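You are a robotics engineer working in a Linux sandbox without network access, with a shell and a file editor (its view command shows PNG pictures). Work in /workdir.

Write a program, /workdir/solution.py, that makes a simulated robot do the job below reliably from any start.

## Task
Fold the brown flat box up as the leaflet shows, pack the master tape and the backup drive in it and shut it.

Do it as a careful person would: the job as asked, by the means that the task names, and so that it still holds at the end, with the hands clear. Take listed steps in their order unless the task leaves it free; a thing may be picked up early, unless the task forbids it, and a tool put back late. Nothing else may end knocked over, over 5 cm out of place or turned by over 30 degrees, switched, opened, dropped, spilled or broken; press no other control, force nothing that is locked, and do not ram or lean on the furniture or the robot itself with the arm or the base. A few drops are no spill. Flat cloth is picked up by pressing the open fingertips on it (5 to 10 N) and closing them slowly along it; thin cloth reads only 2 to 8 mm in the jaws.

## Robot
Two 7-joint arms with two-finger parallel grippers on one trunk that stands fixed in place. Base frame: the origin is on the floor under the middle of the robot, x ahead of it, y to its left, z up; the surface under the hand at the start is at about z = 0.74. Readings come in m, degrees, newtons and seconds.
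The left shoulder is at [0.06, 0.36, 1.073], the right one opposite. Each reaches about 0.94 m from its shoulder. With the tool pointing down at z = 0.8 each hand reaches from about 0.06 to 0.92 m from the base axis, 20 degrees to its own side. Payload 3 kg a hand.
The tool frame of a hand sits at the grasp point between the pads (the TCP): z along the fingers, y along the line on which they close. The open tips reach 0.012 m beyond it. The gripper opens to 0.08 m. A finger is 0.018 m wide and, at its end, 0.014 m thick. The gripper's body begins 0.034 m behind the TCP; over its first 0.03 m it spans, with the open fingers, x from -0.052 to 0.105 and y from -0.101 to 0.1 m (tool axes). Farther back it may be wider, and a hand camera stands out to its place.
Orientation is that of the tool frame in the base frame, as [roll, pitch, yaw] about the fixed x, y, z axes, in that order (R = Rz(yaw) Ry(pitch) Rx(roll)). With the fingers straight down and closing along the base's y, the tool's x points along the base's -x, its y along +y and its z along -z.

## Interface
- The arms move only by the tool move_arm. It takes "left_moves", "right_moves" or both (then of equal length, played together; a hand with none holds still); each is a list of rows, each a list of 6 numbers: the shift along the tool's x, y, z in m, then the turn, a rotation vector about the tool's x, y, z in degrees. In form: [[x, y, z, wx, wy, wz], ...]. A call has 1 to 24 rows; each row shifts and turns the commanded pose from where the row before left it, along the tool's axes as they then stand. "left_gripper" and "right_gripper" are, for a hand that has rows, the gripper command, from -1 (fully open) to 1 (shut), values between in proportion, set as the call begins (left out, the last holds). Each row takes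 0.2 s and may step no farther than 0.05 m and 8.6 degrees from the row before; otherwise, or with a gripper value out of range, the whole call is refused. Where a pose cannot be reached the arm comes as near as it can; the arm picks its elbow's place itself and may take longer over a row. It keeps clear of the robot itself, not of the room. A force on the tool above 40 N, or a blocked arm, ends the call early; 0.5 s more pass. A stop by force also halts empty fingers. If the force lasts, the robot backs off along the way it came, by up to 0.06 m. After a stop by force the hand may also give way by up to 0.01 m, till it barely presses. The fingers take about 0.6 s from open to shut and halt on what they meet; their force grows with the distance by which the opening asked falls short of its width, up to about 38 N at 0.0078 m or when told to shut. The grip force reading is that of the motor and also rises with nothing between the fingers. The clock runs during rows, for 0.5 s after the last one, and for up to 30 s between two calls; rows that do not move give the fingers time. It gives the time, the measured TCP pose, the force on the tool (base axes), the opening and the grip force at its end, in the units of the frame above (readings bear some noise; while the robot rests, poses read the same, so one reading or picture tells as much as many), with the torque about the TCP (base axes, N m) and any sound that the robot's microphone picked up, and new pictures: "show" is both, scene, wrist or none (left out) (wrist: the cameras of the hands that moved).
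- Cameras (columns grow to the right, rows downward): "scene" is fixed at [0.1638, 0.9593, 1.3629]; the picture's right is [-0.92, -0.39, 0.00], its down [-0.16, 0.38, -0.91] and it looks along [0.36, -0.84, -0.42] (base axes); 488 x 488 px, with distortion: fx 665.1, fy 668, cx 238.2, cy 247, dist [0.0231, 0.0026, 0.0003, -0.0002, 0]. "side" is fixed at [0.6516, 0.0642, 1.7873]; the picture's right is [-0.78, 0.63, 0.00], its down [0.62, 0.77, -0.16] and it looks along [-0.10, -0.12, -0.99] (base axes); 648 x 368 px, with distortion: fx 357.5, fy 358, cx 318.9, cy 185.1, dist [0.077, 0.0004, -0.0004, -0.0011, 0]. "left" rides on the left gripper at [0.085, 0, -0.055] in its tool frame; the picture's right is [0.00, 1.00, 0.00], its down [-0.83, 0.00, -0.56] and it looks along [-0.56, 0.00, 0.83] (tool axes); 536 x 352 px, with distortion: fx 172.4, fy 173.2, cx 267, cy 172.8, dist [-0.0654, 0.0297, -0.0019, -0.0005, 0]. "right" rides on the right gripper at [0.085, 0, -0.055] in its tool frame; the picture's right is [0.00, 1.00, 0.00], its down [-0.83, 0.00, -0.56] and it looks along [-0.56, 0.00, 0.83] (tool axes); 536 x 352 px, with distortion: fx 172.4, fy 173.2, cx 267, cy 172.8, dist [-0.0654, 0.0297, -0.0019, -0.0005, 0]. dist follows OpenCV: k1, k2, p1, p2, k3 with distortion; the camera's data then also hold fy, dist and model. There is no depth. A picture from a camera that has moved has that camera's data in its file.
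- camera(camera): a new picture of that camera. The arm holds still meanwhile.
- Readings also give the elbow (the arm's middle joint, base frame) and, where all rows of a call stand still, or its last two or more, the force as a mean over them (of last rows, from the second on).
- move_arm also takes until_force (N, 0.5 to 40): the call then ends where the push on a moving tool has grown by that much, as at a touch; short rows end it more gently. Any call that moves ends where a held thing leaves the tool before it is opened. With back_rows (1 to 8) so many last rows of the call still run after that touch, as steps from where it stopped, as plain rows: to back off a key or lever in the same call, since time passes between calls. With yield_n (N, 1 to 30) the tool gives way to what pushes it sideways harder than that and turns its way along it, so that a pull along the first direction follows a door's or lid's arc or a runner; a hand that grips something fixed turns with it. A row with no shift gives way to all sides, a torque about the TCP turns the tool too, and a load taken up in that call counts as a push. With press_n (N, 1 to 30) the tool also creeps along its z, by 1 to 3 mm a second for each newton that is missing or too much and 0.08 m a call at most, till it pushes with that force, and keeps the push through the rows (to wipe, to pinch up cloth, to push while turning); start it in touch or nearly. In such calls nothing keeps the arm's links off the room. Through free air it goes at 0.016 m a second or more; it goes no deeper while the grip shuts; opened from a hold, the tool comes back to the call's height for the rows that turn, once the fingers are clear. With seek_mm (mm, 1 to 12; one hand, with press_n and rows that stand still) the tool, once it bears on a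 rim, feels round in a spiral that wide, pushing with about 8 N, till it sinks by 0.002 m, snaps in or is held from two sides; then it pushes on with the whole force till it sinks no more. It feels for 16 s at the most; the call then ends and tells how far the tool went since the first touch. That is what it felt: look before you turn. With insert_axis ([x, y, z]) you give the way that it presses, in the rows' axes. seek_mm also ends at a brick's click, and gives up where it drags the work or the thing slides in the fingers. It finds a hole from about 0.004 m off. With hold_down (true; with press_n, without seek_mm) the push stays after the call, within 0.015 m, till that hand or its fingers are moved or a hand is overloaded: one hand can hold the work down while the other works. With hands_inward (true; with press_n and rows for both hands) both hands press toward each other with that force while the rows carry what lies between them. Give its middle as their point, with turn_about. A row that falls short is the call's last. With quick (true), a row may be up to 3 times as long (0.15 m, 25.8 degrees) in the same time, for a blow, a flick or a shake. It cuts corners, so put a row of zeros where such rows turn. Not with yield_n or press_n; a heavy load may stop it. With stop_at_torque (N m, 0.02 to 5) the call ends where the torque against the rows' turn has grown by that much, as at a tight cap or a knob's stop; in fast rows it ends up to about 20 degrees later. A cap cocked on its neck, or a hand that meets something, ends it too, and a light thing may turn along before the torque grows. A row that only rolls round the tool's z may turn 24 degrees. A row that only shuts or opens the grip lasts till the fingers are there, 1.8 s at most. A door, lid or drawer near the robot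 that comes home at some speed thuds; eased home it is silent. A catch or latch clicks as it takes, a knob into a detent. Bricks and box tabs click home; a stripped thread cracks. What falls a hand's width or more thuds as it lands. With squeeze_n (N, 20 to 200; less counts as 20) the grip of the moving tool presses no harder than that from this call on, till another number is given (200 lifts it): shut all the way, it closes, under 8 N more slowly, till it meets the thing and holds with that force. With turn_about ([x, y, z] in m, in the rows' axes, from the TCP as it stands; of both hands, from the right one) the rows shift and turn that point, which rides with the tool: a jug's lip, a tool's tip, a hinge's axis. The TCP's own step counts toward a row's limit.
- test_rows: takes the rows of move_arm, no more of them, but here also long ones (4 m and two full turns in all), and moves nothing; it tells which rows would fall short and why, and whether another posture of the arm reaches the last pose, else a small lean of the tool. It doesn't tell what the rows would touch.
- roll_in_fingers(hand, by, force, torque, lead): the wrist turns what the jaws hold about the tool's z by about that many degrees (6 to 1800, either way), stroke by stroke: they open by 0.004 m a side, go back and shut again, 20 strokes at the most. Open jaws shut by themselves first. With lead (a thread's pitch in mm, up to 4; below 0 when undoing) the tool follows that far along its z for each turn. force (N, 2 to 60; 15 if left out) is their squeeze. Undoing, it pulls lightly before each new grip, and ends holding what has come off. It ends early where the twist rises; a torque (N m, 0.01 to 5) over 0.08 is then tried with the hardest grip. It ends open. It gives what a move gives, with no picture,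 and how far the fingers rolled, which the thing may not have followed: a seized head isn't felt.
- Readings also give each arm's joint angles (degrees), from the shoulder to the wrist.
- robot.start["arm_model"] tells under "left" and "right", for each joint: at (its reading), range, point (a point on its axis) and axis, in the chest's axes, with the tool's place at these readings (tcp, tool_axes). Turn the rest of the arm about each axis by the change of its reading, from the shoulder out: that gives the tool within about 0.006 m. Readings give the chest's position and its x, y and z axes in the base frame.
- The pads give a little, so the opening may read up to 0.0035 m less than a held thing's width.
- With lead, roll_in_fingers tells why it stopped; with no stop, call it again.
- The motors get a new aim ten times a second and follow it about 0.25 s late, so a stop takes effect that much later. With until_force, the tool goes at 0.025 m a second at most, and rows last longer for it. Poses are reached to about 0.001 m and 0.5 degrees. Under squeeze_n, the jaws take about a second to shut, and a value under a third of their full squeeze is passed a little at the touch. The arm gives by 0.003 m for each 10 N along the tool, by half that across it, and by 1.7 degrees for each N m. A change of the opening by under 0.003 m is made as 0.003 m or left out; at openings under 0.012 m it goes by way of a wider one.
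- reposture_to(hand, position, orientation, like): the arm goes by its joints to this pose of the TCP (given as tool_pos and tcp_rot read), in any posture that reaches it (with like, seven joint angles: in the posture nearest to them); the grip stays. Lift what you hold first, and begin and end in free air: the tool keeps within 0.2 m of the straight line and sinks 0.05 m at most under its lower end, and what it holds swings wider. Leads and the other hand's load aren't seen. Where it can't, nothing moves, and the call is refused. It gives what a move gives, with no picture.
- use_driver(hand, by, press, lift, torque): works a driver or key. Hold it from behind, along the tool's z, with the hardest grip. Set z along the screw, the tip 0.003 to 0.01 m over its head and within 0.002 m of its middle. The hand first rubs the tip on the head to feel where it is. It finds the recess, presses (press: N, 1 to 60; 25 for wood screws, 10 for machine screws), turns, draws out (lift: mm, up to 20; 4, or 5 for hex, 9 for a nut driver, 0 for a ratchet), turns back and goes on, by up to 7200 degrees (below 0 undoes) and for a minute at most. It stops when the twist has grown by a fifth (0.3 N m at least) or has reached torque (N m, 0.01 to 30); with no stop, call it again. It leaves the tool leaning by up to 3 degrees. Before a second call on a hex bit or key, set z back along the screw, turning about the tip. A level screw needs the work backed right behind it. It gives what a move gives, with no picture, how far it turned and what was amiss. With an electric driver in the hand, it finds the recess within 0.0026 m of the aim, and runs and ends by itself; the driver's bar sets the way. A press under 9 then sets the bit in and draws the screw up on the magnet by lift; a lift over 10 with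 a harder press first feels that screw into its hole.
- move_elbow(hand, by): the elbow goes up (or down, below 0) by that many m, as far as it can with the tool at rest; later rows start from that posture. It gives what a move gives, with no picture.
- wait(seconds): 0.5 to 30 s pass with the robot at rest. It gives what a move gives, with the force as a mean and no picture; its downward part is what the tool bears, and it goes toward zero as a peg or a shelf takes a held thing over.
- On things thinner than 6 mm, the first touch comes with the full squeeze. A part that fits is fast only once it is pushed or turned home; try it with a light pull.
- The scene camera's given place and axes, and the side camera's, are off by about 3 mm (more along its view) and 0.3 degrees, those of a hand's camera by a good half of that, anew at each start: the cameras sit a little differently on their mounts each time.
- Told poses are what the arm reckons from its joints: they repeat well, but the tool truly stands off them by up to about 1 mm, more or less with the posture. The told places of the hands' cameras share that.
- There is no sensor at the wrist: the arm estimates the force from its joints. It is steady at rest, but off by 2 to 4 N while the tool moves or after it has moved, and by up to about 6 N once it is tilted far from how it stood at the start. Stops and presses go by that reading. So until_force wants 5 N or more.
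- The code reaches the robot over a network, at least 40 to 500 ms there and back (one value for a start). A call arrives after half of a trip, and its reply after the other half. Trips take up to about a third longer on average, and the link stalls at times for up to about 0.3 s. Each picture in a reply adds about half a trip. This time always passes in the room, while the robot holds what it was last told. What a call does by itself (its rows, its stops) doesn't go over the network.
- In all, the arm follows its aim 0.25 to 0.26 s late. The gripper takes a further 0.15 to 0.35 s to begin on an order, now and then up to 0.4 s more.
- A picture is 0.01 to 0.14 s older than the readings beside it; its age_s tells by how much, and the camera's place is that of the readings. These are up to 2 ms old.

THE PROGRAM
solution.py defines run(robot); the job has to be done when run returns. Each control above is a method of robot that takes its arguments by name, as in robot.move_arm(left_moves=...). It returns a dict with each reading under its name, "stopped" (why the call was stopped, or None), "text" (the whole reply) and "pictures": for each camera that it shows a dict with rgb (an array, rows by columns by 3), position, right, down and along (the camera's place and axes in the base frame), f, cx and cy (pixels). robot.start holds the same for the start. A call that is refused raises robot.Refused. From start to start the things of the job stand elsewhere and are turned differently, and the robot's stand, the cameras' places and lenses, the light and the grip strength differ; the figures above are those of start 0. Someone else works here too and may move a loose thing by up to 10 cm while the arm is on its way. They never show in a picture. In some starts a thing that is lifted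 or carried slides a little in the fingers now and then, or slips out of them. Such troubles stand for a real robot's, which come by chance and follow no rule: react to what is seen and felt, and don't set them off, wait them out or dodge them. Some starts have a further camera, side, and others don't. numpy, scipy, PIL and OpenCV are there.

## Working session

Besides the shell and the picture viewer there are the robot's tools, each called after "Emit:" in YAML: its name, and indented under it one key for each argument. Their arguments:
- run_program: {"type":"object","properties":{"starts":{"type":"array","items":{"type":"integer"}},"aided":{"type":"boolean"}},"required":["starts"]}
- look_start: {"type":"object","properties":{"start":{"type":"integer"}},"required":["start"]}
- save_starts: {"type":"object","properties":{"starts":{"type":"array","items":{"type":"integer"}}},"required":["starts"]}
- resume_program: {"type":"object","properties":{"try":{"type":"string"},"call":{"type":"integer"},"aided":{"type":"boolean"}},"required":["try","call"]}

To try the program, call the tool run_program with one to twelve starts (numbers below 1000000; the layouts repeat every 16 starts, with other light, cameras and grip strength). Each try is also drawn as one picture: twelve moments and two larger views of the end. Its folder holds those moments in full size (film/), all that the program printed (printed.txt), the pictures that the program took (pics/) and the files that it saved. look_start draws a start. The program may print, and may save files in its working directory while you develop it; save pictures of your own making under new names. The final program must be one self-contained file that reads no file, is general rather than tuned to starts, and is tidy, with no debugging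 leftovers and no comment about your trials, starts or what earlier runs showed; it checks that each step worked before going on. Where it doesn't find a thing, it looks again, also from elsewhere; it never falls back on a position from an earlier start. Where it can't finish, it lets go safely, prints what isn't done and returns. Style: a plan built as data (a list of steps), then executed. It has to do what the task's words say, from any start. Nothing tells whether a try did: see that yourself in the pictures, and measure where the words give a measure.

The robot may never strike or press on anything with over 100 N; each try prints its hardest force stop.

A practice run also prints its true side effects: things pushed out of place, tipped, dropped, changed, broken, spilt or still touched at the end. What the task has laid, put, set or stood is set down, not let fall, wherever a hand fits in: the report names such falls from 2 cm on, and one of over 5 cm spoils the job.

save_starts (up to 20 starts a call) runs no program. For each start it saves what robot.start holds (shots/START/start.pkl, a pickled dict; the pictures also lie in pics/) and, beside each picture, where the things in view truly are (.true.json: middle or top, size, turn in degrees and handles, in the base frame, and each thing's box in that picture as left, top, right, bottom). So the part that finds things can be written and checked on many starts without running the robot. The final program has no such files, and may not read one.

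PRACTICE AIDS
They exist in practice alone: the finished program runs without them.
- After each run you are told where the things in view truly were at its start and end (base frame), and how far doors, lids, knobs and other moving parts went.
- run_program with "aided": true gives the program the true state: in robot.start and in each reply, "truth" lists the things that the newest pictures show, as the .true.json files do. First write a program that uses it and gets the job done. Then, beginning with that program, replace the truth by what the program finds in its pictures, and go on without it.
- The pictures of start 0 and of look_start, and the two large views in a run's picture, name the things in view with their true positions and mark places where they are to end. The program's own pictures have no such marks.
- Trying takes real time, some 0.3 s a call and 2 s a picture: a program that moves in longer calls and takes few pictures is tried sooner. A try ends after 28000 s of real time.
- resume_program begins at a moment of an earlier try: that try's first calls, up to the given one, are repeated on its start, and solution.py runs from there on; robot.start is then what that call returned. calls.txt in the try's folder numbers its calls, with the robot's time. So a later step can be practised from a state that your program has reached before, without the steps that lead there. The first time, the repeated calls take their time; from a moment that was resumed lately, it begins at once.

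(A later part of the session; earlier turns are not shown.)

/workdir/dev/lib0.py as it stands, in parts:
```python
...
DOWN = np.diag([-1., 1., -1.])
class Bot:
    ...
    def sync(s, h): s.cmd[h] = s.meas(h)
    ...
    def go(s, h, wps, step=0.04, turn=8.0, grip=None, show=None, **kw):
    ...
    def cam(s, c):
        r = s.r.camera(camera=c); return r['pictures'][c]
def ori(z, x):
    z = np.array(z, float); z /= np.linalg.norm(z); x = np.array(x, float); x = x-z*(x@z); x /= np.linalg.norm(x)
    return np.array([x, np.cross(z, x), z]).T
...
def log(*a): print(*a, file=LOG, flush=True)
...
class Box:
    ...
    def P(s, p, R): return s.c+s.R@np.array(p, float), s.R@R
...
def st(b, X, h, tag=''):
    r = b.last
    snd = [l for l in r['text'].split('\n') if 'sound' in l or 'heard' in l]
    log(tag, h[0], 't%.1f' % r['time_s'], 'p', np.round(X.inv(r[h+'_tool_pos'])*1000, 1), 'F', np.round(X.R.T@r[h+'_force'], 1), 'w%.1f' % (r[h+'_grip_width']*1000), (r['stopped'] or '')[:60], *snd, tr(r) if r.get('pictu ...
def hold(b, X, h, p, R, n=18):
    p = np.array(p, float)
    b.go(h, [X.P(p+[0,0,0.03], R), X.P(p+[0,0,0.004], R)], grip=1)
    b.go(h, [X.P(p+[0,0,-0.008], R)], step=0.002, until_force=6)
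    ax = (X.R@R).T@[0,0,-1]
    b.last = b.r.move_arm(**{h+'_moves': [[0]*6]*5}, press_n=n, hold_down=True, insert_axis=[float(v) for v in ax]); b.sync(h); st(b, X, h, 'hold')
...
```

```bash
cd /workdir; cat $(ls -d runs/* | tail -1)/log.txt | grep -v '^right_\|^chest' | sed -E 's/ (LS|FW|WT|IW|BW|LID|LW|RW|LF|.[FB]E)=[^ ]*//g'
```

```text
 r t9.3 p [92.6 -0.2 16.1] F [-0.6  0.8  0.3] w79.8  
 r t10.4 p [92.6 -0.4 13.9] F [ 0.8 -2.4  6.7] w79.8  
press r t12.0 p [92.5 -0.3 13.8] F [  2.8 -10.9  27.6] w79.8  box[0.578, -0.058, 0.741] y-84.0 t0 RS=0
[178.4, 0.1, -174.1] [-0.31, 0.1, 0.18]
shut r t13.0 p [91.5  2.2 14. ] F [ 0.8 -1.2  1. ] w74.9 stopped in row 1 (right hand): the force on the tool passed  box[0.58, -0.057, 0.741] y-83.0 t0 RS=0.3
0.1
turn r t14.4 p [90.7  3.5 15.1] F [ 5.9 -8.4 27.4] w74.5  box[0.581, -0.057, 0.741] y-83.0 t0 RS=1.2
[-179.7, 0.7, -173.6] 0.0
turn r t16.3 p [90.1  4.3 17.7] F [ 7.2 -9.1 30. ] w75.9  box[0.581, -0.056, 0.741] y-83.0 t0 RS=1.2
[-176.0, 0.6, -173.4] 0.0
turn r t17.7 p [88.5  4.2 20.3] F [ 6.7 -6.4 30.3] w75.9  box[0.582, -0.056, 0.741] y-83.0 t0 RS=1.2
[-172.2, 0.8, -173.6] 0.1
turn r t19.1 p [87.3  4.2 22.7] F [ 6.  -8.2 29.5] w75.6  box[0.582, -0.056, 0.741] y-83.0 t0 RS=1.2
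[-168.4, 0.9, -173.5] 0.1
turn r t20.5 p [85.2  4.5 25.8] F [ 7.1 -4.5 31.8] w75.2  box[0.582, -0.056, 0.741] y-83.0 t0 RS=1.2
[-164.4, 0.5, -173.4] 0.1
turn r t21.9 p [83.   4.3 29.3] F [ 7.3 -6.7 32.4] w74.9  box[0.582, -0.056, 0.741] y-83.0 t0 RS=1.2
[-160.0, 0.7, -173.5] 0.0
turn r t23.4 p [80.8  4.2 32.1] F [ 6.3 -3.3 32.5] w74.5  box[0.582, -0.056, 0.741] y-83.0 t0 RS=1.2
[-156.0, 0.7, -173.7] 0.1
open r t26.1 p [80.2  5.  35. ] F [0.2 1.  1.1] w79.8  box[0.581, -0.053, 0.741] y-84.0 t0 RS=1.2
free r t27.1 p [83.8  1.9 78.1] F [ 0.9  2.2 -0.6] w80.1  box[0.581, -0.053, 0.742] y-84.0 t0 RS=1.2
```

```bash
cd /workdir/dev && tr '\n' ';' < ../runs/012_start0/calls.txt | cut -c1-200; cat > e2.py <<'E'
def run(robot):
    b = Bot(robot)
    X = Box([0.578,-0.058],-84)
    b.last=robot.move_arm(right_moves=[[0]*6]*5,press_n=18); b.sync('right'); st(b,X,'right','press'); log(b.last['right_tcp_rot'],b.last['right_torque'])
    b.last=robot.move_arm(right_moves=[[0]*6]*5,right_gripper=1-2*0.074/0.08,show='wrist'); b.sync('right'); st(b,X,'right','shut'); log(b.last['right_grip_force'],b.last['stopped'])
    for k in range(7):
        w=b.last['right_grip_width']
        if w<0.03 or b.last['stopped']: break
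        ax=b.cmd['right'][1].T@[0,0,-1]
        b.last=robot.move_arm(right_moves=[[0,0,0,1.0,0,0]]*4,right_gripper=1-2*(w-0.004)/0.08,turn_about=[0,w/2,0.012],press_n=20,insert_axis=list(ax),show='wrist'); b.sync('right'); st(b,X,'right','turn'); log(b.last['right_tcp_rot'],b.last['right_grip_force'])
    b.go('right',[b.cmd['right']]*4,grip=-1,show='wrist'); st(b,X,'right','open')
    p,R=b.cmd['right']
    b.go('right',[(p+[0,0,0.06],R)],show='wrist'); st(b,X,'right','free')
E
cat lib0.py e2.py > ../solution.py
```

```text
1 2.8 s move_arm;2 5.8 s move_arm;3 9.3 s move_arm;4 10.4 s move_arm;5 12.0 s move_arm;6 13.0 s move_arm;7 14.4 s move_arm;8 16.3 s move_arm;9 17.7 s move_arm;10 19.1 s move_arm;11 20.5 s move_arm;12 
```

Emit:
resume_program:
  try: "012_start0"
  call: 5
  aided: true

```text
start 0: the program ran to its end; ended at 29 s after 11 calls; force stops 0; side effects: none; picture: runs/013_start0/film.png
truly, at the start (base frame, m): brown flat box middle [0.578, -0.058, 0.741], turned -84.0 degrees; master tape middle [0.588, 0.163, 0.748], turned -59.0 degrees; brown flat box inside top [0.58, -0.058, 0.743], turned -84.0 degrees; backup drive middle [0.759, 0.183, 0.749], turned 74.0 degrees; brown strip knob middle [0.618, 0.326, 0.749], turned -80.0 degrees; orange fader cap middle [0.618, 0.378, 0.748], turned -105.0 degrees; yellow key cap middle [0.678, 0.326, 0.747], turned -78.0 degrees; purple strip knob middle [0.558, 0.378, 0.749], turned -110.0 degrees; white strip knob middle [0.678, 0.378, 0.749], turned -65.0 degrees; red key cap middle [0.618, 0.43, 0.747], turned -78.0 degrees; brown strip knob middle [0.558, 0.43, 0.749], turned -125.0 degrees; green strip knob middle [0.678, 0.43, 0.749], turned -45.0 degrees; brown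 flat box right side middle [0.59, -0.166, 0.741], turned to 0.0 degrees (shut 90.0, open 0.0); brown flat box right back ear middle [0.687, -0.154, 0.741], turned to 0.0 degrees (shut 90.0, open 0.0); brown flat box right front ear middle [0.49, -0.177, 0.741], turned to -0.0 degrees (shut 90.0, open 0.0); brown flat box back wall middle [0.676, -0.047, 0.741], turned to -0.0 degrees (shut 90.0, open 0.0)
truly, at the end (base frame, m): brown flat box middle [0.58, -0.053, 0.742], turned -84.0 degrees; master tape middle [0.588, 0.163, 0.748], turned -59.0 degrees; brown flat box inside top [0.582, -0.053, 0.743], turned -84.0 degrees; backup drive middle [0.759, 0.183, 0.749], turned 74.0 degrees; brown flat box right side middle [0.592, -0.16, 0.746], turned to 11.0 degrees (shut 90.0, open 0.0); brown flat box right front ear middle [0.492, -0.171, 0.746], turned to 0.0 degrees (shut 90.0, open 0.0); brown flat box right back ear middle [0.689, -0.149, 0.746], turned to 0.2 degrees (shut 90.0, open 0.0); brown flat box front wall middle [0.482, -0.064, 0.742], turned to 0.0 degrees (shut 90.0, open 0.0); brown flat box back wall middle [0.677, -0.042, 0.742], turned to 0.0 degrees (shut 90.0, open 0.0); brown flat box wall top middle [0.457, -0.067, 0.742], turned to -0.0 degrees (shut 90.0, open 0.0); brown flat box inner wall middle [0.433, -0.069, 0.742], turned to -0.0 degrees (shut 90.0, open 0.0); brown flat box left side middle [0.568, 0.054, 0.742], turned to 0.2 degrees (shut 90.0, open 0.0); brown flat box right lid wing middle [0.784, -0.129, 0.742], turned to 0.0 degrees (shut 90.0, open 0.0); brown flat box lid middle [0.77, -0.032, 0.742], turned to -0.0 degrees (shut 90.0, open 0.0); brown flat box left front ear middle [0.468, 0.043, 0.742], turned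 to 0.0 degrees (shut 90.0, open 0.0); brown flat box left back ear middle [0.665, 0.065, 0.742], turned to 0.3 degrees (shut 90.0, open 0.0)
truly, parts that move: brown flat box right side turns from 90 (shut) to 0 (open) degrees: 0 at the start, 0 to 32.9 on the way, 11 at the end; brown flat box right back ear turns from 90 (shut) to 0 (open) degrees: 0 at the start, 0 to 0.2 on the way, 0.2 at the end; brown flat box right front ear turns from 90 (shut) to 0 (open) degrees: -0 at the start, -0 to -0 on the way, 0 at the end; brown flat box back wall turns from 90 (shut) to 0 (open) degrees: -0 at the start, -0 to 0.1 on the way, 0 at the end; brown flat box left side turns from 90 (shut) to 0 (open) degrees: 0 at the start, 0 to 0.2 on the way, 0.2 at the end; brown flat box left back ear turns from 90 (shut) to 0 (open) degrees: 0 at the start, 0 to 0.3 on the way, 0.3 at the end; brown flat box left front ear turns from 90 (shut) to 0 (open) degrees: -0 at the start, -0 to -0 on the way, 0 at the end; brown flat box front wall turns from 90 (shut) to 0 (open) degrees: -0 at the start, -0 to -0 on the way, 0 at the end
```

```bash
cd /workdir; cat $(ls -d runs/* | tail -1)/log.txt | grep -v '^right_\|^chest' | sed -E 's/ (LS|FW|WT|IW|BW|LID|LW|RW|LF|.[FB]E)=[^ ]*//g'
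```

```text
press r t13.6 p [92.6 -0.1 13.7] F [ 2.1 -7.6 18.8] w79.8  
[178.3, 0.0, -174.1] [-0.23, 0.01, 0.19]
shut r t15.4 p [92.2  1.  13.8] F [ 3.1 -4.1 16.9] w75.2  box[0.579, -0.059, 0.741] y-83.0 t0 RS=0
5.0 None
turn r t16.8 p [92.   1.5 15. ] F [ 5.5 -4.2 21.8] w74.5  box[0.579, -0.059, 0.741] y-83.0 t0 RS=3.8
[-179.6, 0.3, -174.1] 14.4
turn r t18.2 p [90.8  1.4 17.3] F [ 6.8 -5.7 24.3] w73.8  box[0.58, -0.059, 0.741] y-83.0 t0 RS=10.5
[-175.9, 0.5, -174.1] 12.8
turn r t19.6 p [89.1  1.6 20.5] F [ 7.1 -5.6 22.5] w73.1  box[0.58, -0.058, 0.741] y-83.0 t0 RS=17.6
[-172.0, 0.4, -174.0] 10.0
turn r t21.0 p [87.1  1.8 23.2] F [ 5.8 -6.4 24.7] w72.1  box[0.58, -0.058, 0.741] y-83.0 t0 RS=25.8
[-167.7, 0.3, -174.0] 10.4
turn r t22.4 p [85.1  1.8 26. ] F [ 2.3 -3.5 23.2] w70.7  box[0.58, -0.058, 0.741] y-83.0 t0 RS=32.9
[-164.0, 0.3, -173.9] 5.8
turn r t23.8 p [81.4  1.8 28.2] F [-0.3 -3.4 22.7] w65.8  box[0.58, -0.059, 0.741] y-83.0 t0 RS=11
[-159.8, 0.5, -173.9] 0.0
turn r t25.2 p [78.5  1.8 30.1] F [-2.1 -2.2 21. ] w60.9  box[0.58, -0.06, 0.741] y-83.0 t0 RS=11
[-155.5, 0.2, -174.0] 0.1
open r t28.4 p [78.6  3.2 34.9] F [2.6 1.9 5.5] w79.1  box[0.58, -0.053, 0.741] y-84.0 t0 RS=11
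free r t29.4 p [81.1 -0.5 79.7] F [ 2.7  1.8 -0.6] w79.8  box[0.58, -0.053, 0.742] y-84.0 t0 RS=11
```

```bash
cd /workdir/dev && cat > e2.py <<'E'
def run(robot):
    b = Bot(robot)
    X = Box([0.579,-0.059],-84)
    for k in range(2):
        w=b.last['right_grip_width']
        if w<0.03 or b.last['stopped']: break
        ax=b.cmd['right'][1].T@[0,0,-1]
        b.last=robot.move_arm(right_moves=[[0,0,0,2.5,0,0]]*6,right_gripper=1,squeeze_n=20,turn_about=[0,w/2,0.012],press_n=22,insert_axis=list(ax),show='wrist'); b.sync('right'); st(b,X,'right','turn'); log(b.last['right_tcp_rot'],b.last['right_grip_force'])
    p,R=b.cmd['right']
    b.go('right',[(p+[0,0,0.004],R)],grip=-1,squeeze_n=200); st(b,X,'right','open')
    b.go('right',[(p+X.R@[0.02,0,0.03],R),(p+X.R@[0.03,0,0.08],R)],show='wrist'); st(b,X,'right','free')
    c=[t for t in b.last['truth'] if t['name']=='brown flat box'][0]; X=Box(c['centre'],c['yaw'])
    RR = ori([-0.4,0,-1],[1,0,0])
    b.go('right',[X.P([0.16,0,0.1],RR)],grip=1)
    RLt = ori([0.55,0,-1],[-1,0,0])
    hold(b,X,'left',[-0.02,0,0.018],RLt,20)
    def at(x,z): return X.P(np.array([x,0,z])-RR@[-0.009,0,0.012],RR)
    b.go('right',[at(0.135,0.008)],show='wrist'); st(b,X,'right','ready')
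    b.go('right',[at(0.122,0.008),at(0.10,0.025)],step=0.004,show='wrist'); st(b,X,'right','push')
    for x,z in ((0.10,0.03),(0.088,0.03),(0.078,0.03),(0.07,0.028),(0.064,0.024)):
        b.go('right',[at(x,z)],step=0.004,show='wrist'); st(b,X,'right','push')
        b.go('right',[at(0.125,0.02)],step=0.01,show='wrist'); st(b,X,'right','free')
        b.go('right',[at(0.11,0.02)],step=0.01)
    b.go('right',[at(0.125,0.02)],step=0.01)
    robot.wait(seconds=30); b.go('right',[at(0.125,0.02)],step=0.01,show='wrist'); st(b,X,'right','later')
E
cat lib0.py e2.py > ../solution.py
```

```text
(no output)
```

Emit:
resume_program:
  try: "013_start0"
  call: 7
  aided: true

```text
start 0: the program ran to its end; ended at 92 s after 28 calls; force stops 2, the hardest at 47 N; side effects: masters box is still touched; picture: runs/014_start0/film.png
truly, at the start (base frame, m): brown flat box middle [0.578, -0.058, 0.741], turned -84.0 degrees; master tape middle [0.588, 0.163, 0.748], turned -59.0 degrees; brown flat box inside top [0.58, -0.058, 0.743], turned -84.0 degrees; backup drive middle [0.759, 0.183, 0.749], turned 74.0 degrees; brown strip knob middle [0.618, 0.326, 0.749], turned -80.0 degrees; orange fader cap middle [0.618, 0.378, 0.748], turned -105.0 degrees; yellow key cap middle [0.678, 0.326, 0.747], turned -78.0 degrees; purple strip knob middle [0.558, 0.378, 0.749], turned -110.0 degrees; white strip knob middle [0.678, 0.378, 0.749], turned -65.0 degrees; red key cap middle [0.618, 0.43, 0.747], turned -78.0 degrees; brown strip knob middle [0.558, 0.43, 0.749], turned -125.0 degrees; green strip knob middle [0.678, 0.43, 0.749], turned -45.0 degrees; brown flat box right side middle [0.59, -0.166, 0.741], turned to 0.0 degrees (shut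 90.0, open 0.0); brown flat box right back ear middle [0.687, -0.154, 0.741], turned to 0.0 degrees (shut 90.0, open 0.0); brown flat box right front ear middle [0.49, -0.177, 0.741], turned to -0.0 degrees (shut 90.0, open 0.0); brown flat box back wall middle [0.676, -0.047, 0.741], turned to -0.0 degrees (shut 90.0, open 0.0)
truly, at the end (base frame, m): brown flat box middle [0.582, -0.01, 0.741], turned -85.0 degrees; master tape middle [0.588, 0.169, 0.748], turned -60.0 degrees; brown flat box inside top [0.584, -0.01, 0.743], turned -85.0 degrees; backup drive middle [0.759, 0.183, 0.749], turned 74.0 degrees; brown flat box right side middle [0.591, -0.117, 0.748], turned to 17.2 degrees (shut 90.0, open 0.0); brown flat box front wall middle [0.484, -0.018, 0.742], turned to 0.2 degrees (shut 90.0, open 0.0); brown flat box back wall middle [0.68, -0.002, 0.741], turned to 0.0 degrees (shut 90.0, open 0.0); brown flat box right front ear middle [0.491, -0.125, 0.748], turned to 0.0 degrees (shut 90.0, open 0.0); brown flat box right back ear middle [0.688, -0.109, 0.748], turned to 0.2 degrees (shut 90.0, open 0.0); brown flat box wall top middle [0.459, -0.02, 0.742], turned to -0.0 degrees (shut 90.0, open 0.0); brown flat box left side middle [0.573, 0.098, 0.742], turned to 1.2 degrees (shut 90.0, open 0.0); brown flat box inner wall middle [0.435, -0.022, 0.742], turned to -0.0 degrees (shut 90.0, open 0.0); brown flat box left front ear middle [0.473, 0.089, 0.742], turned to 0.2 degrees (shut 90.0, open 0.0); brown flat box left back ear middle [0.67, 0.106, 0.742], turned to 0.3 degrees (shut 90.0, open 0.0); brown flat box lid middle [0.773, 0.006, 0.741], turned to -0.0 degrees (shut 90.0, open 0.0); brown flat box right lid wing middle [0.783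, -0.092, 0.742], turned to 0.0 degrees (shut 90.0, open 0.0)
truly, parts that move: brown flat box right side turns from 90 (shut) to 0 (open) degrees: 0 at the start, 0 to 51.1 on the way, 17.2 at the end; brown flat box right back ear turns from 90 (shut) to 0 (open) degrees: 0 at the start, 0 to 0.2 on the way, 0.2 at the end; brown flat box right front ear turns from 90 (shut) to 0 (open) degrees: -0 at the start, -0 to -0 on the way, 0 at the end; brown flat box back wall turns from 90 (shut) to 0 (open) degrees: -0 at the start, -0 to 0.5 on the way, 0 at the end; brown flat box left side turns from 90 (shut) to 0 (open) degrees: 0 at the start, 0 to 1.8 on the way, 1.2 at the end; brown flat box left back ear turns from 90 (shut) to 0 (open) degrees: 0 at the start, 0 to 0.3 on the way, 0.3 at the end; brown flat box left front ear turns from 90 (shut) to 0 (open) degrees: -0 at the start, -0 to 0.3 on the way, 0.2 at the end; brown flat box front wall turns from 90 (shut) to 0 (open) degrees: -0 at the start, -0 to 0.4 on the way, 0.2 at the end
```

```bash
cd /workdir; cat $(ls -d runs/* | tail -1)/log.txt | grep -v '^right_\|^chest' | sed -E 's/ (LS|FW|WT|IW|BW|LID|LW|RW|LF|.[FB]E)=[^ ]*//g'
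```

```text
turn r t17.2 p [87.6  0.8 23.7] F [ 5.2 -0.4 13.9] w65.8  box[0.58, -0.057, 0.741] y-83.0 t0 RS=25.4
[-167.9, 0.4, -174.4] 14.4
turn r t19.4 p [80.5  1.  32. ] F [ 8.2 -3.  29. ] w53.9  box[0.58, -0.056, 0.741] y-83.0 t0 RS=51.1
[-152.4, 0.4, -174.4] 15.5
open r t20.6 p [83.8  2.6 36.7] F [0.1 1.6 1.6] w73.8 stopped in row 1 (right hand): the force on the tool passed  
free r t21.8 p [112.    1.4 108.9] F [ 0.5 -0.9 -0.7] w73.8  box[0.58, -0.043, 0.741] y-84.0 t0 RS=22.2
hold l t30.8 p [-19.3   0.4  17.2] F [-4.4 -7.3 21.7] w0.0  
ready r t32.3 p [150.8  -0.4  14.9] F [-0.5 -0.3  0.7] w4.2 stopped in row 3 (right hand): the force on the tool passed  box[0.581, -0.044, 0.741] y-84.0 t0 RS=22.2
push r t35.3 p [113.5   0.1  32.5] F [ 5.  -2.  -2.5] w0.0  box[0.581, -0.031, 0.743] y-84.0 t1 RS=46.2
push r t36.3 p [112.8  -0.3  36.7] F [ 1.2 -0.7 -3.3] w0.0  box[0.581, -0.032, 0.744] y-85.0 t2 RS=46.7
free r t37.5 p [137.6  -0.4  27.9] F [ 0.6 -1.6 -3. ] w0.0  box[0.581, -0.032, 0.741] y-84.0 t0 RS=23.1
push r t40.5 p [101.   -0.3  37.7] F [-1.3  1.1 -0.6] w0.0  box[0.581, -0.029, 0.741] y-85.0 t0 RS=22.3
free r t41.9 p [138.   -0.   27.4] F [ 0.6 -1.5 -1.4] w0.0  box[0.581, -0.029, 0.741] y-85.0 t0 RS=22.3
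push r t45.3 p [91.  -0.3 37.5] F [ 2.  -0.6  0.1] w0.0  box[0.581, -0.026, 0.741] y-85.0 t0 RS=22.1
free r t46.9 p [138.   -0.5  26.5] F [-0.1 -1.  -1.9] w0.0  box[0.581, -0.026, 0.741] y-85.0 t0 RS=22.1
push r t50.7 p [84.  -0.5 34.3] F [ 1.3 -2.  -2.4] w0.0  box[0.582, -0.018, 0.741] y-85.0 t0 RS=20
free r t52.5 p [138.1  -0.4  27.2] F [-1.5 -0.5 -0.5] w0.0  box[0.582, -0.018, 0.741] y-85.0 t0 RS=20
push r t56.5 p [77.5 -0.4 31.7] F [ 0.1 -1.4 -0.5] w0.0  box[0.582, -0.01, 0.741] y-85.0 t0 RS=17.6
free r t58.5 p [137.9  -0.6  27.3] F [ 0.4 -1.6 -0.5] w0.0  box[0.582, -0.01, 0.741] y-85.0 t0 RS=17.1
later r t91.8 p [138.   -0.7  27.2] F [-0.5 -0.1  0.4] w0.0  box[0.582, -0.01, 0.741] y-85.0 t0 RS=17.2
```

```bash
cd /workdir/dev && tr '\n' ';' < ../runs/014_start0/calls.txt | cut -c1-260; cat > e2.py <<'E'
def run(robot):
    b = Bot(robot)
    X = Box([0.579,-0.059],-84)
    p,R=b.cmd['right']
    b.go('right',[(p+X.R@[0.004,0,0.012],R)],step=0.003,squeeze_n=200,grip=1-2*0.062/0.08); st(b,X,'right','up')
    b.go('right',[(p+X.R@[0.012,0,0.03],R),(p+X.R@[0.03,0,0.08],R)],step=0.01,grip=-1,show='wrist'); st(b,X,'right','free')
    c=[t for t in b.last['truth'] if t['name']=='brown flat box'][0]; X=Box(c['centre'],c['yaw'])
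    RR = ori([-0.4,0,-1],[1,0,0])
    b.go('right',[X.P([0.16,0,0.1],RR)],grip=1)
    RLt = ori([0.55,0,-1],[-1,0,0])
    hold(b,X,'left',[-0.03,0,0.018],RLt,22)
    def at(x,z): return X.P(np.array([x,0,z])-RR@[-0.009,0,0.012],RR)
    b.go('right',[at(0.138,0.03)])
    b.go('right',[at(0.135,0.010)],step=0.005,show='wrist'); st(b,X,'right','ready')
    b.go('right',[at(0.122,0.010),at(0.10,0.022)],step=0.004,show='wrist'); st(b,X,'right','push')
    for x,z in ((0.088,0.028),(0.078,0.03),(0.07,0.028),(0.064,0.024),(0.06,0.02)):
        b.go('right',[at(x,z)],step=0.004,show='wrist'); st(b,X,'right','push')
        b.go('right',[at(0.125,0.02)],step=0.01,show='wrist'); st(b,X,'right','free')
        b.go('right',[at(0.11,0.02)],step=0.01)
    b.go('right',[at(0.125,0.02)],step=0.01)
    robot.wait(seconds=30); b.go('right',[at(0.125,0.02)],step=0.01,show='wrist'); st(b,X,'right','later')
E
cat lib0.py e2.py > ../solution.py
```

```text
1 2.8 s move_arm;2 5.8 s move_arm;3 9.3 s move_arm;4 10.4 s move_arm;5 12.0 s move_arm;6 13.6 s move_arm;7 15.4 s move_arm;8 17.2 s move_arm;9 19.4 s move_arm;10 20.6 s move_arm;11 21.8 s move_arm;12 25.0 s move_arm;13 27.5 s move_arm;14 29.3 s move_arm;15 30.
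```

Emit:
resume_program:
  try: "014_start0"
  call: 9
  aided: true

```text
start 0: the program ran to its end; ended at 96 s after 27 calls; force stops 1, the hardest at 40 N; side effects: masters box is still touched; picture: runs/015_start0/film.png
truly, at the start (base frame, m): brown flat box middle [0.578, -0.058, 0.741], turned -84.0 degrees; master tape middle [0.588, 0.163, 0.748], turned -59.0 degrees; brown flat box inside top [0.58, -0.058, 0.743], turned -84.0 degrees; backup drive middle [0.759, 0.183, 0.749], turned 74.0 degrees; brown strip knob middle [0.618, 0.326, 0.749], turned -80.0 degrees; orange fader cap middle [0.618, 0.378, 0.748], turned -105.0 degrees; yellow key cap middle [0.678, 0.326, 0.747], turned -78.0 degrees; purple strip knob middle [0.558, 0.378, 0.749], turned -110.0 degrees; white strip knob middle [0.678, 0.378, 0.749], turned -65.0 degrees; red key cap middle [0.618, 0.43, 0.747], turned -78.0 degrees; brown strip knob middle [0.558, 0.43, 0.749], turned -125.0 degrees; green strip knob middle [0.678, 0.43, 0.749], turned -45.0 degrees; brown flat box right side middle [0.59, -0.166, 0.741], turned to 0.0 degrees (shut 90.0, open 0.0); brown flat box right back ear middle [0.687, -0.154, 0.741], turned to 0.0 degrees (shut 90.0, open 0.0); brown flat box right front ear middle [0.49, -0.177, 0.741], turned to -0.0 degrees (shut 90.0, open 0.0); brown flat box back wall middle [0.676, -0.047, 0.741], turned to -0.0 degrees (shut 90.0, open 0.0)
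truly, at the end (base frame, m): brown flat box middle [0.583, -0.046, 0.741], turned -84.0 degrees; master tape middle [0.588, 0.163, 0.748], turned -59.0 degrees; brown flat box inside top [0.585, -0.046, 0.743], turned -84.0 degrees; backup drive middle [0.759, 0.183, 0.749], turned 74.0 degrees; brown flat box right side middle [0.592, -0.138, 0.762], turned to 73.5 degrees (shut 90.0, open 0.0); brown flat box left side middle [0.572, 0.062, 0.742], turned to 0.3 degrees (shut 90.0, open 0.0); brown flat box back wall middle [0.681, -0.036, 0.741], turned to 0.1 degrees (shut 90.0, open 0.0); brown flat box front wall middle [0.485, -0.056, 0.742], turned to 0.1 degrees (shut 90.0, open 0.0); brown flat box right back ear middle [0.689, -0.128, 0.762], turned to -0.8 degrees (shut 90.0, open 0.0); brown flat box right front ear middle [0.493, -0.148, 0.762], turned to -0.7 degrees (shut 90.0, open 0.0); brown flat box left back ear middle [0.669, 0.071, 0.742], turned to 0.4 degrees (shut 90.0, open 0.0); brown flat box wall top middle [0.46, -0.058, 0.742], turned to -0.0 degrees (shut 90.0, open 0.0); brown flat box left front ear middle [0.472, 0.051, 0.742], turned to 0.2 degrees (shut 90.0, open 0.0); brown flat box inner wall middle [0.436, -0.061, 0.742], turned to -0.0 degrees (shut 90.0, open 0.0); brown flat box lid middle [0.773, -0.026, 0.742], turned to -0.1 degrees (shut 90.0, open 0.0); brown flat box right lid wing middle [0.786, -0.124, 0.742], turned to 0.0 degrees (shut 90.0, open 0.0)
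truly, parts that move: brown flat box right side turns from 90 (shut) to 0 (open) degrees: 0 at the start, 0 to 138.5 on the way, 73.5 at the end; brown flat box right back ear turns from 90 (shut) to 0 (open) degrees: 0 at the start, -7 to 0.2 on the way, -0.8 at the end; brown flat box right front ear turns from 90 (shut) to 0 (open) degrees: -0 at the start, -7 to -0 on the way, -0.7 at the end; brown flat box back wall turns from 90 (shut) to 0 (open) degrees: -0 at the start, -0 to 0.2 on the way, 0.1 at the end; brown flat box front wall turns from 90 (shut) to 0 (open) degrees: 0 at the start, 0 to 0.1 on the way, 0.1 at the end; brown flat box wall top turns from 90 (shut) to 0 (open) degrees: -0 at the start, -0 to -0 on the way, -0 at the end; brown flat box inner wall turns from 90 (shut) to 0 (open) degrees: -0 at the start, -0 to -0 on the way, -0 at the end; brown flat box right lid wing turns from 90 (shut) to 0 (open) degrees: 0 at the start, 0 to 0 on the way, 0 at the end
```

```bash
cd /workdir; cat $(ls -d runs/* | tail -1)/log.txt | grep -v '^right_\|^chest' | sed -E 's/ (LS|FW|WT|IW|BW|LID|LW|RW|LF|.[FB]E)=[^ ]*//g'
```

```text
up r t20.5 p [81.   1.8 32. ] F [2.7 0.2 6.3] w53.6 stopped in row 3 (right hand): the force on the tool passed  
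free r t23.1 p [110.9   2.5 110.5] F [ 0.2  1.9 -1.1] w79.4  box[0.58, -0.046, 0.742] y-84.0 t0 RS=22.2
hold l t31.8 p [-30.1   0.8  17.3] F [-3.5 -4.9 20.9] w0.0  
ready r t34.4 p [147.3   0.7  16.9] F [ 1.3  1.3 -0.6] w0.0  box[0.581, -0.047, 0.741] y-84.0 t0 RS=22.2
push r t37.2 p [115.4   1.2  29.6] F [ 7.8 -0.7  2.8] w0.0  box[0.581, -0.046, 0.741] y-84.0 t0 RS=60.2
push r t38.6 p [103.3   1.6  34.4] F [ 6.1  0.1 -1.1] w0.0  box[0.581, -0.046, 0.741] y-84.0 t0 RS=83.4
free r t40.0 p [137.5   0.8  27.2] F [-1.4 -0.5 -0.7] w0.0  box[0.581, -0.046, 0.741] y-84.0 t0 RS=40
push r t43.5 p [92.7  1.1 35.5] F [ 8.4 -1.3 -1.9] w0.0  box[0.581, -0.046, 0.741] y-84.0 t0 RS=106.8
free r t45.1 p [138.2   0.5  26. ] F [ 1.6 -1.1 -0.2] w0.0  box[0.581, -0.046, 0.741] y-84.0 t0 RS=52.2
push r t48.9 p [85.8  1.1 33.8] F [ 7.   1.2 -1.3] w0.0  box[0.582, -0.046, 0.741] y-84.0 t0 RS=122.2
free r t50.7 p [138.    0.1  26. ] F [ 1.3 -1.9 -1.5] w0.0  box[0.582, -0.046, 0.741] y-84.0 t0 RS=60.8
push r t54.7 p [80.4  1.6 30.2] F [7.4 0.4 1.7] w0.0  box[0.582, -0.046, 0.741] y-84.0 t0 RS=135.1
free r t56.7 p [138.1   0.9  26. ] F [-0.5  0.8  0.5] w0.0  box[0.582, -0.046, 0.741] y-84.0 t0 RS=68.3
push r t60.9 p [80.   2.4 27.7] F [14.6 -1.5  3. ] w0.0  box[0.582, -0.045, 0.741] y-84.0 t0 RS=138.5
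free r t62.9 p [136.9  -0.   27. ] F [ 0.2 -2.1 -0.7] w0.0  box[0.582, -0.045, 0.741] y-84.0 t0 RS=73.5
later r t96.3 p [137.2   1.2  26.6] F [-0.3 -2.  -0.9] w0.0  box[0.583, -0.046, 0.741] y-84.0 t0 RS=73.5
```

```bash
cd /workdir && grep push runs/015_start0/log.txt | grep -o ' R[SFB]E*=[^ ]*' | tr '\n' ' '; ls runs/015_start0/pics/*.png | tr '\n' ' '; cat > tmp/cat.py <<'E'
import sys,cv2,numpy as np
n=int(sys.argv[1]); sc=float(sys.argv[2]); ims=[]
for f in sys.argv[3:]:
    im=cv2.imread(f)
    im=cv2.resize(im,None,fx=sc,fy=sc,interpolation=cv2.INTER_CUBIC); cv2.putText(im,f.split('/')[-1][:-4],(3,14),0,0.5,(0,255,255),1); ims.append(im)
H=max(i.shape[0] for i in ims);W=max(i.shape[1] for i in ims)
M=np.zeros((H*((len(ims)+n-1)//n),W*n,3),np.uint8)
for k,im in enumerate(ims): M[k//n*H:k//n*H+im.shape[0],k%n*W:k%n*W+im.shape[1]]=im
cv2.imwrite('/workdir/tmp/a.png',M)
E
python3 tmp/cat.py 2 1 $(ls runs/015_start0/pics/*right.png | tail -5 | head -4)
```

```text
 RS=60.2  RBE=0.2  RFE=0  RS=83.4  RBE=0.2  RFE=0  RS=106.8  RBE=0.2  RFE=0  RS=122.2  RBE=0.2  RFE=0  RS=135.1  RBE=-1.3  RFE=-1.3  RS=138.5  RBE=-7  RFE=-7 runs/015_start0/pics/013_right.png runs/015_start0/pics/016_right.png runs/015_start0/pics/024_right.png runs/015_start0/pics/025_right.png runs/015_start0/pics/027_right.png runs/015_start0/pics/028_right.png runs/015_start0/pics/030_right.png runs/015_start0/pics/032_right.png runs/015_start0/pics/034_right.png runs/015_start0/pics/036_right.png runs/015_start0/pics/038_right.png runs/015_start0/pics/040_right.png runs/015_start0/pics/042_right.png runs/015_start0/pics/044_right.png runs/015_start0/pics/049_right.png 
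```

View /workdir/tmp/a.png

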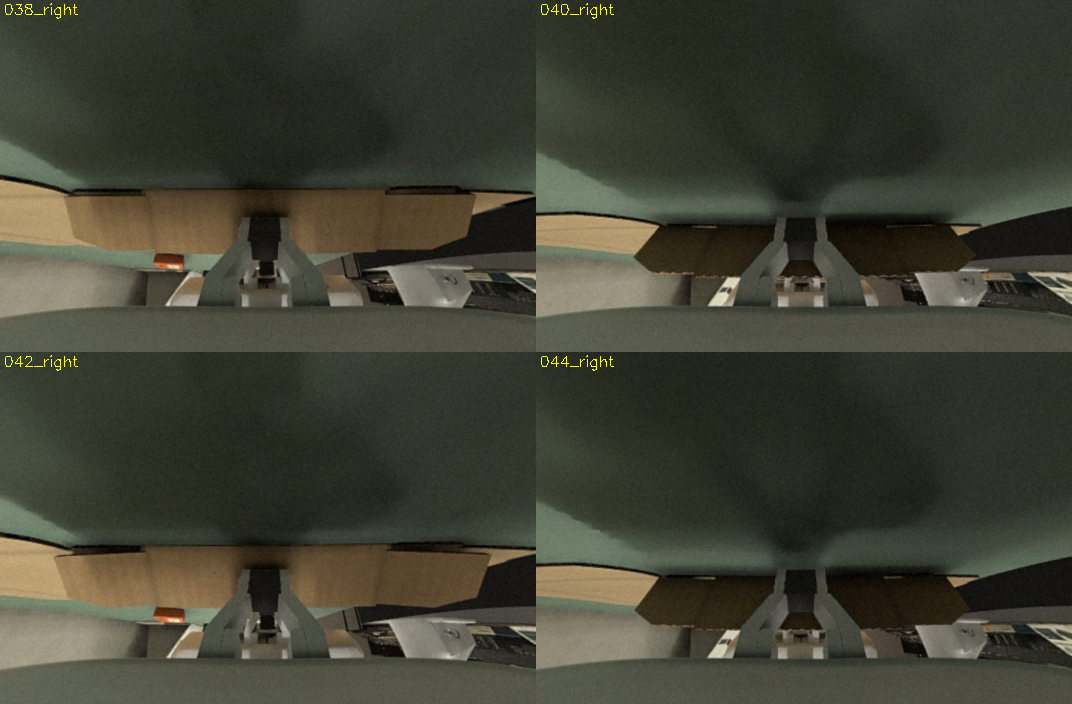

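```bash
cd /workdir/dev && python3 -c "import mujoco" ; pip list 2>/dev/null | head -30; cat > e3.py <<'E'
def run(robot):
    b = Bot(robot); out=[]
    X = Box([0.533,-0.047],-93)
    R=ori([0,-0.5627,-0.8267],[0,-1,0])
    b.go('left',[([0.5,0.4,1.05],DOWN)])
    for c in ([0.03,0.05,0.28],[0.05,-0.09,0.15],[-0.05,-0.09,0.15],[-0.05,0.08,0.15],[0.05,0.08,0.15],[0.0,0.2,0.15]):
        R=ori([0,0.5627,-0.8267],[0,-1,0]) if 0 else ori([0,-0.5627,-0.8267],[0,-1,0])
        b.go('right',[X.P(np.array(c)-R@[0.085,0,-0.055],R)]); b.go('right',[b.cmd['right']]*2)
        out.append(b.cam('right'))
    pickle.dump(out,open('top.pkl','wb'))
E
cat lib0.py e3.py > ../solution.py
```

```text
(no output)
```

Emit:
run_program:
  starts: [7]
  aided: true

```text
start 7: the program ran to its end; ended at 17 s after 19 calls; force stops 0; side effects: none; picture: runs/016_start7/film.png
truly, at the start (base frame, m): brown flat box middle [0.533, -0.047, 0.741], turned -93.0 degrees; master tape middle [0.555, 0.146, 0.748], turned -15.0 degrees; brown flat box inside top [0.535, -0.047, 0.743], turned -93.0 degrees; backup drive middle [0.78, 0.147, 0.749], turned -132.0 degrees; brown flat box right back ear middle [0.624, -0.16, 0.741], turned to 0.0 degrees (shut 90.0, open 0.0); brown flat box right lid wing middle [0.721, -0.156, 0.741], turned to 0.0 degrees (shut 90.0, open 0.0); brown flat box right side middle [0.527, -0.155, 0.741], turned to 0.0 degrees (shut 90.0, open 0.0); brown flat box back wall middle [0.631, -0.052, 0.741], turned to -0.0 degrees (shut 90.0, open 0.0); brown flat box lid middle [0.724, -0.058, 0.741], turned to 0.0 degrees (shut 90.0, open 0.0); purple strip knob middle [0.508, 0.328, 0.749], turned -110.0 degrees; brown strip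 knob middle [0.568, 0.276, 0.749], turned -80.0 degrees; brown flat box right front ear middle [0.426, -0.149, 0.741], turned to -0.0 degrees (shut 90.0, open 0.0); orange fader cap middle [0.568, 0.328, 0.748], turned -105.0 degrees; brown strip knob middle [0.508, 0.38, 0.749], turned -125.0 degrees; brown flat box lid flap middle [0.812, -0.063, 0.741], turned to 0.0 degrees (shut 90.0, open 0.0); red key cap middle [0.568, 0.38, 0.747], turned -78.0 degrees
truly, at the end (base frame, m): brown flat box middle [0.533, -0.047, 0.741], turned -93.0 degrees; master tape middle [0.555, 0.146, 0.748], turned -15.0 degrees; brown flat box inside top [0.535, -0.047, 0.743], turned -93.0 degrees; backup drive middle [0.78, 0.147, 0.749], turned -132.0 degrees; brown flat box lid middle [0.724, -0.058, 0.741], turned to 0.0 degrees (shut 90.0, open 0.0); brown flat box back wall middle [0.631, -0.052, 0.741], turned to -0.0 degrees (shut 90.0, open 0.0); brown flat box right lid wing middle [0.721, -0.156, 0.741], turned to 0.0 degrees (shut 90.0, open 0.0); brown flat box right back ear middle [0.624, -0.16, 0.741], turned to 0.0 degrees (shut 90.0, open 0.0); brown flat box lid flap middle [0.812, -0.063, 0.741], turned to 0.0 degrees (shut 90.0, open 0.0); brown flat box left lid wing middle [0.732, 0.04, 0.741], turned to 0.0 degrees (shut 90.0, open 0.0); brown flat box left back ear middle [0.637, 0.055, 0.741], turned to 0.0 degrees (shut 90.0, open 0.0); brown flat box right side middle [0.527, -0.155, 0.741], turned to 0.0 degrees (shut 90.0, open 0.0); brown flat box left side middle [0.539, 0.061, 0.741], turned to 0.0 degrees (shut 90.0, open 0.0); brown flat box front wall middle [0.435, -0.041, 0.741], turned to -0.0 degrees (shut 90.0, open 0.0); brown flat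 box right front ear middle [0.426, -0.149, 0.741], turned to -0.0 degrees (shut 90.0, open 0.0); brown flat box wall top middle [0.41, -0.039, 0.741], turned to -0.0 degrees (shut 90.0, open 0.0)
truly, parts that move: brown flat box right back ear turns from 90 (shut) to 0 (open) degrees: 0 at the start, 0 to 0 on the way, 0 at the end; brown flat box right lid wing turns from 90 (shut) to 0 (open) degrees: 0 at the start, 0 to 0 on the way, 0 at the end; brown flat box right side turns from 90 (shut) to 0 (open) degrees: 0 at the start, 0 to 0 on the way, 0 at the end; brown flat box back wall turns from 90 (shut) to 0 (open) degrees: -0 at the start, -0 to -0 on the way, -0 at the end; brown flat box lid turns from 90 (shut) to 0 (open) degrees: 0 at the start, 0 to 0 on the way, 0 at the end; brown flat box right front ear turns from 90 (shut) to 0 (open) degrees: -0 at the start, -0 to -0 on the way, -0 at the end; brown flat box lid flap turns from 90 (shut) to 0 (open) degrees: 0 at the start, 0 to 0 on the way, 0 at the end; brown flat box left back ear turns from 90 (shut) to 0 (open) degrees: 0 at the start, 0 to 0 on the way, 0 at the end
```

```bash
cd /workdir && cat > tmp/top.py <<'E'
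import pickle,cv2,numpy as np,glob
out=pickle.load(open(sorted(glob.glob('runs/*/top.pkl'))[-1],'rb'))
def proj(c,P):
    d=P-c['position']; x=d@c['right']/(d@c['along']); y=d@c['down']/(d@c['along']); r2=x*x+y*y; k=c['dist']; g=1+k[0]*r2+k[1]*r2*r2
    return c['cx']+c['f']*(x*g+2*k[2]*x*y+k[3]*(r2+2*x*x)), c['cy']+c['fy']*(y*g+k[2]*(r2+2*y*y)+2*k[3]*x*y)
a=np.radians(-93); R=np.array([[np.cos(a),-np.sin(a),0],[np.sin(a),np.cos(a),0],[0,0,1]]); c0=np.array([0.533,-0.047,0.743])
s=0.00025
def rect(c,x0,x1,y0,y1):
    U,V=np.meshgrid(np.arange(x0,x1,s),np.arange(y1,y0,-s))
    P=c0+U[...,None]*R[:,0]+V[...,None]*R[:,1]
    x,y=proj(c,P); im=cv2.remap(c['rgb'][:,:,::-1].copy(),x.astype('f4'),y.astype('f4'),cv2.INTER_CUBIC)
    for u in range(int(x0*100),int(x1*100)+1):
        for v in range(int(y0*100),int(y1*100)+1):
            p=(int(round((u/100-x0)/s)),int(round((y1-v/100)/s))); cv2.circle(im,p,2 if u%5==0 and v%5==0 else 1,(255,0,0),-1)
            if u%5==0 and v%5==0: cv2.putText(im,'%d,%d'%(u*10,v*10),p,0,0.4,(255,0,0),1)
    return im
im=np.vstack([rect(out[5],-0.14,0.14,0.16,0.31),np.hstack([rect(out[3],-0.14,0,0,0.16),rect(out[4],0,0.14,0,0.16)])[:,:1120],np.hstack([rect(out[2],-0.14,0,-0.18,0),rect(out[1],0,0.14,-0.18,0)])[:,:1120]])
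cv2.imwrite('tmp/a.png',im); print(out[1]['along'])
E
python3 tmp/top.py
```

```text
[ 0.0023  0.002  -1.    ]
```

View /workdir/tmp/a.png

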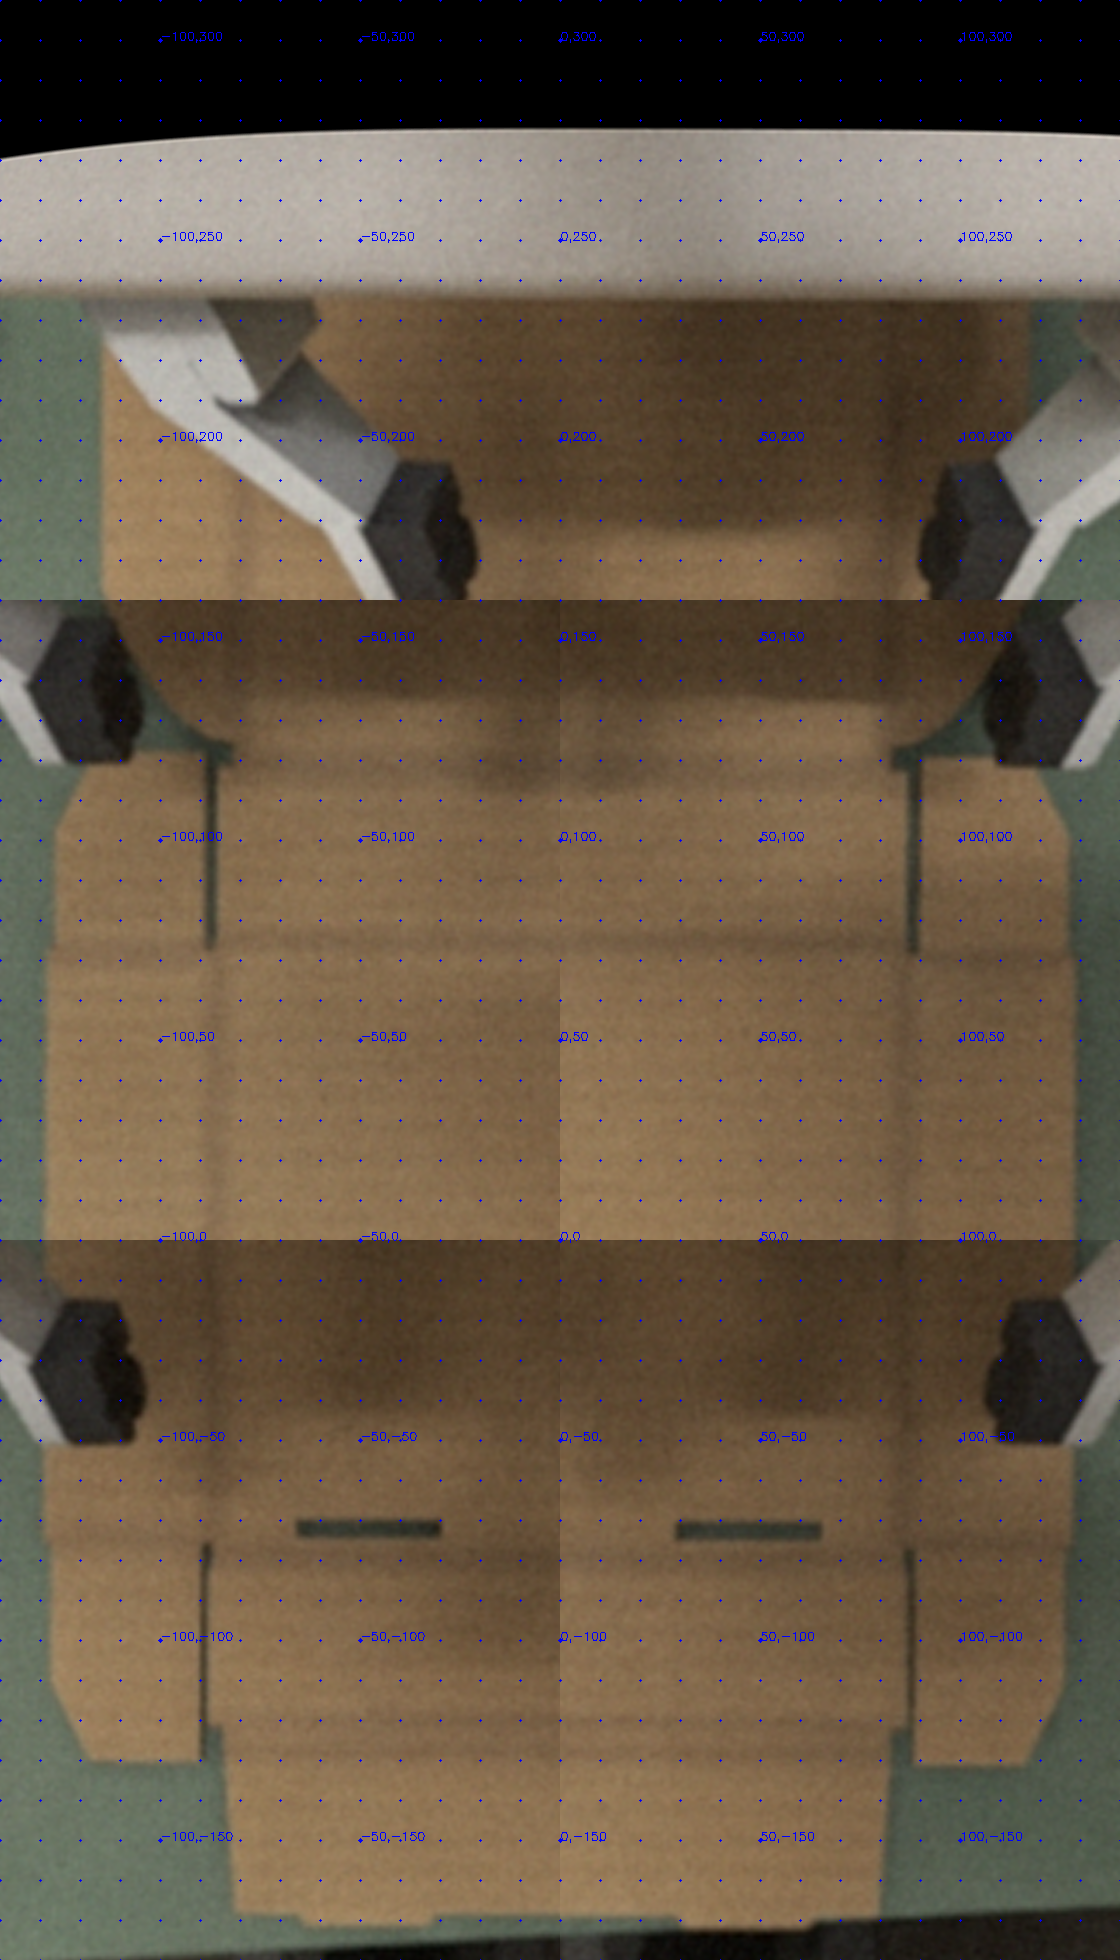

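```bash
cd /workdir && cat > tmp/top2.py <<'E'
import pickle,cv2,numpy as np,glob,json
def proj(c,P):
    d=P-c['position']; x=d@c['right']/(d@c['along']); y=d@c['down']/(d@c['along']); r2=x*x+y*y; k=c['dist']; g=1+k[0]*r2+k[1]*r2*r2
    return c['cx']+c['f']*(x*g+2*k[2]*x*y+k[3]*(r2+2*x*x)), c['cy']+c['fy']*(y*g+k[2]*(r2+2*y*y)+2*k[3]*x*y)
s=0.0004
ims=[]
for st,cam in ((13,'scene'),(8,'scene'),(7,'right'),(12,'right')):
    S=pickle.load(open(f'shots/{st}/start.pkl','rb')); c=S['pictures'][cam]
    t=[t for t in json.load(open(f'shots/{st}/pics/000_{cam}.true.json'))['things'] if t['name']=='brown flat box'][0]
    a=np.radians(t['yaw']); R=np.array([[np.cos(a),-np.sin(a),0],[np.sin(a),np.cos(a),0],[0,0,1]]); c0=np.array(t['centre'][:2]+[0.743])
    x0,x1,y0,y1=-0.14,0.14,0.10,0.31
    U,V=np.meshgrid(np.arange(x0,x1,s),np.arange(y1,y0,-s))
    P=c0+U[...,None]*R[:,0]+V[...,None]*R[:,1]
    x,y=proj(c,P); im=cv2.remap(c['rgb'][:,:,::-1].copy(),x.astype('f4'),y.astype('f4'),cv2.INTER_CUBIC)
    for u in range(int(x0*100),int(x1*100)+1):
        for v in range(int(y0*100),int(y1*100)+1):
            p=(int(round((u/100-x0)/s)),int(round((y1-v/100)/s))); cv2.circle(im,p,2 if u%5==0 and v%5==0 else 1,(255,0,0),-1)
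            if u%5==0 and v%5==0: cv2.putText(im,'%d,%d'%(u*10,v*10),p,0,0.4,(255,0,0),1)
    ims.append(im)
cv2.imwrite('tmp/a.png',np.vstack([np.hstack(ims[:2]),np.hstack(ims[2:])]))
E
python3 tmp/top2.py
```

```text
(no output)
```

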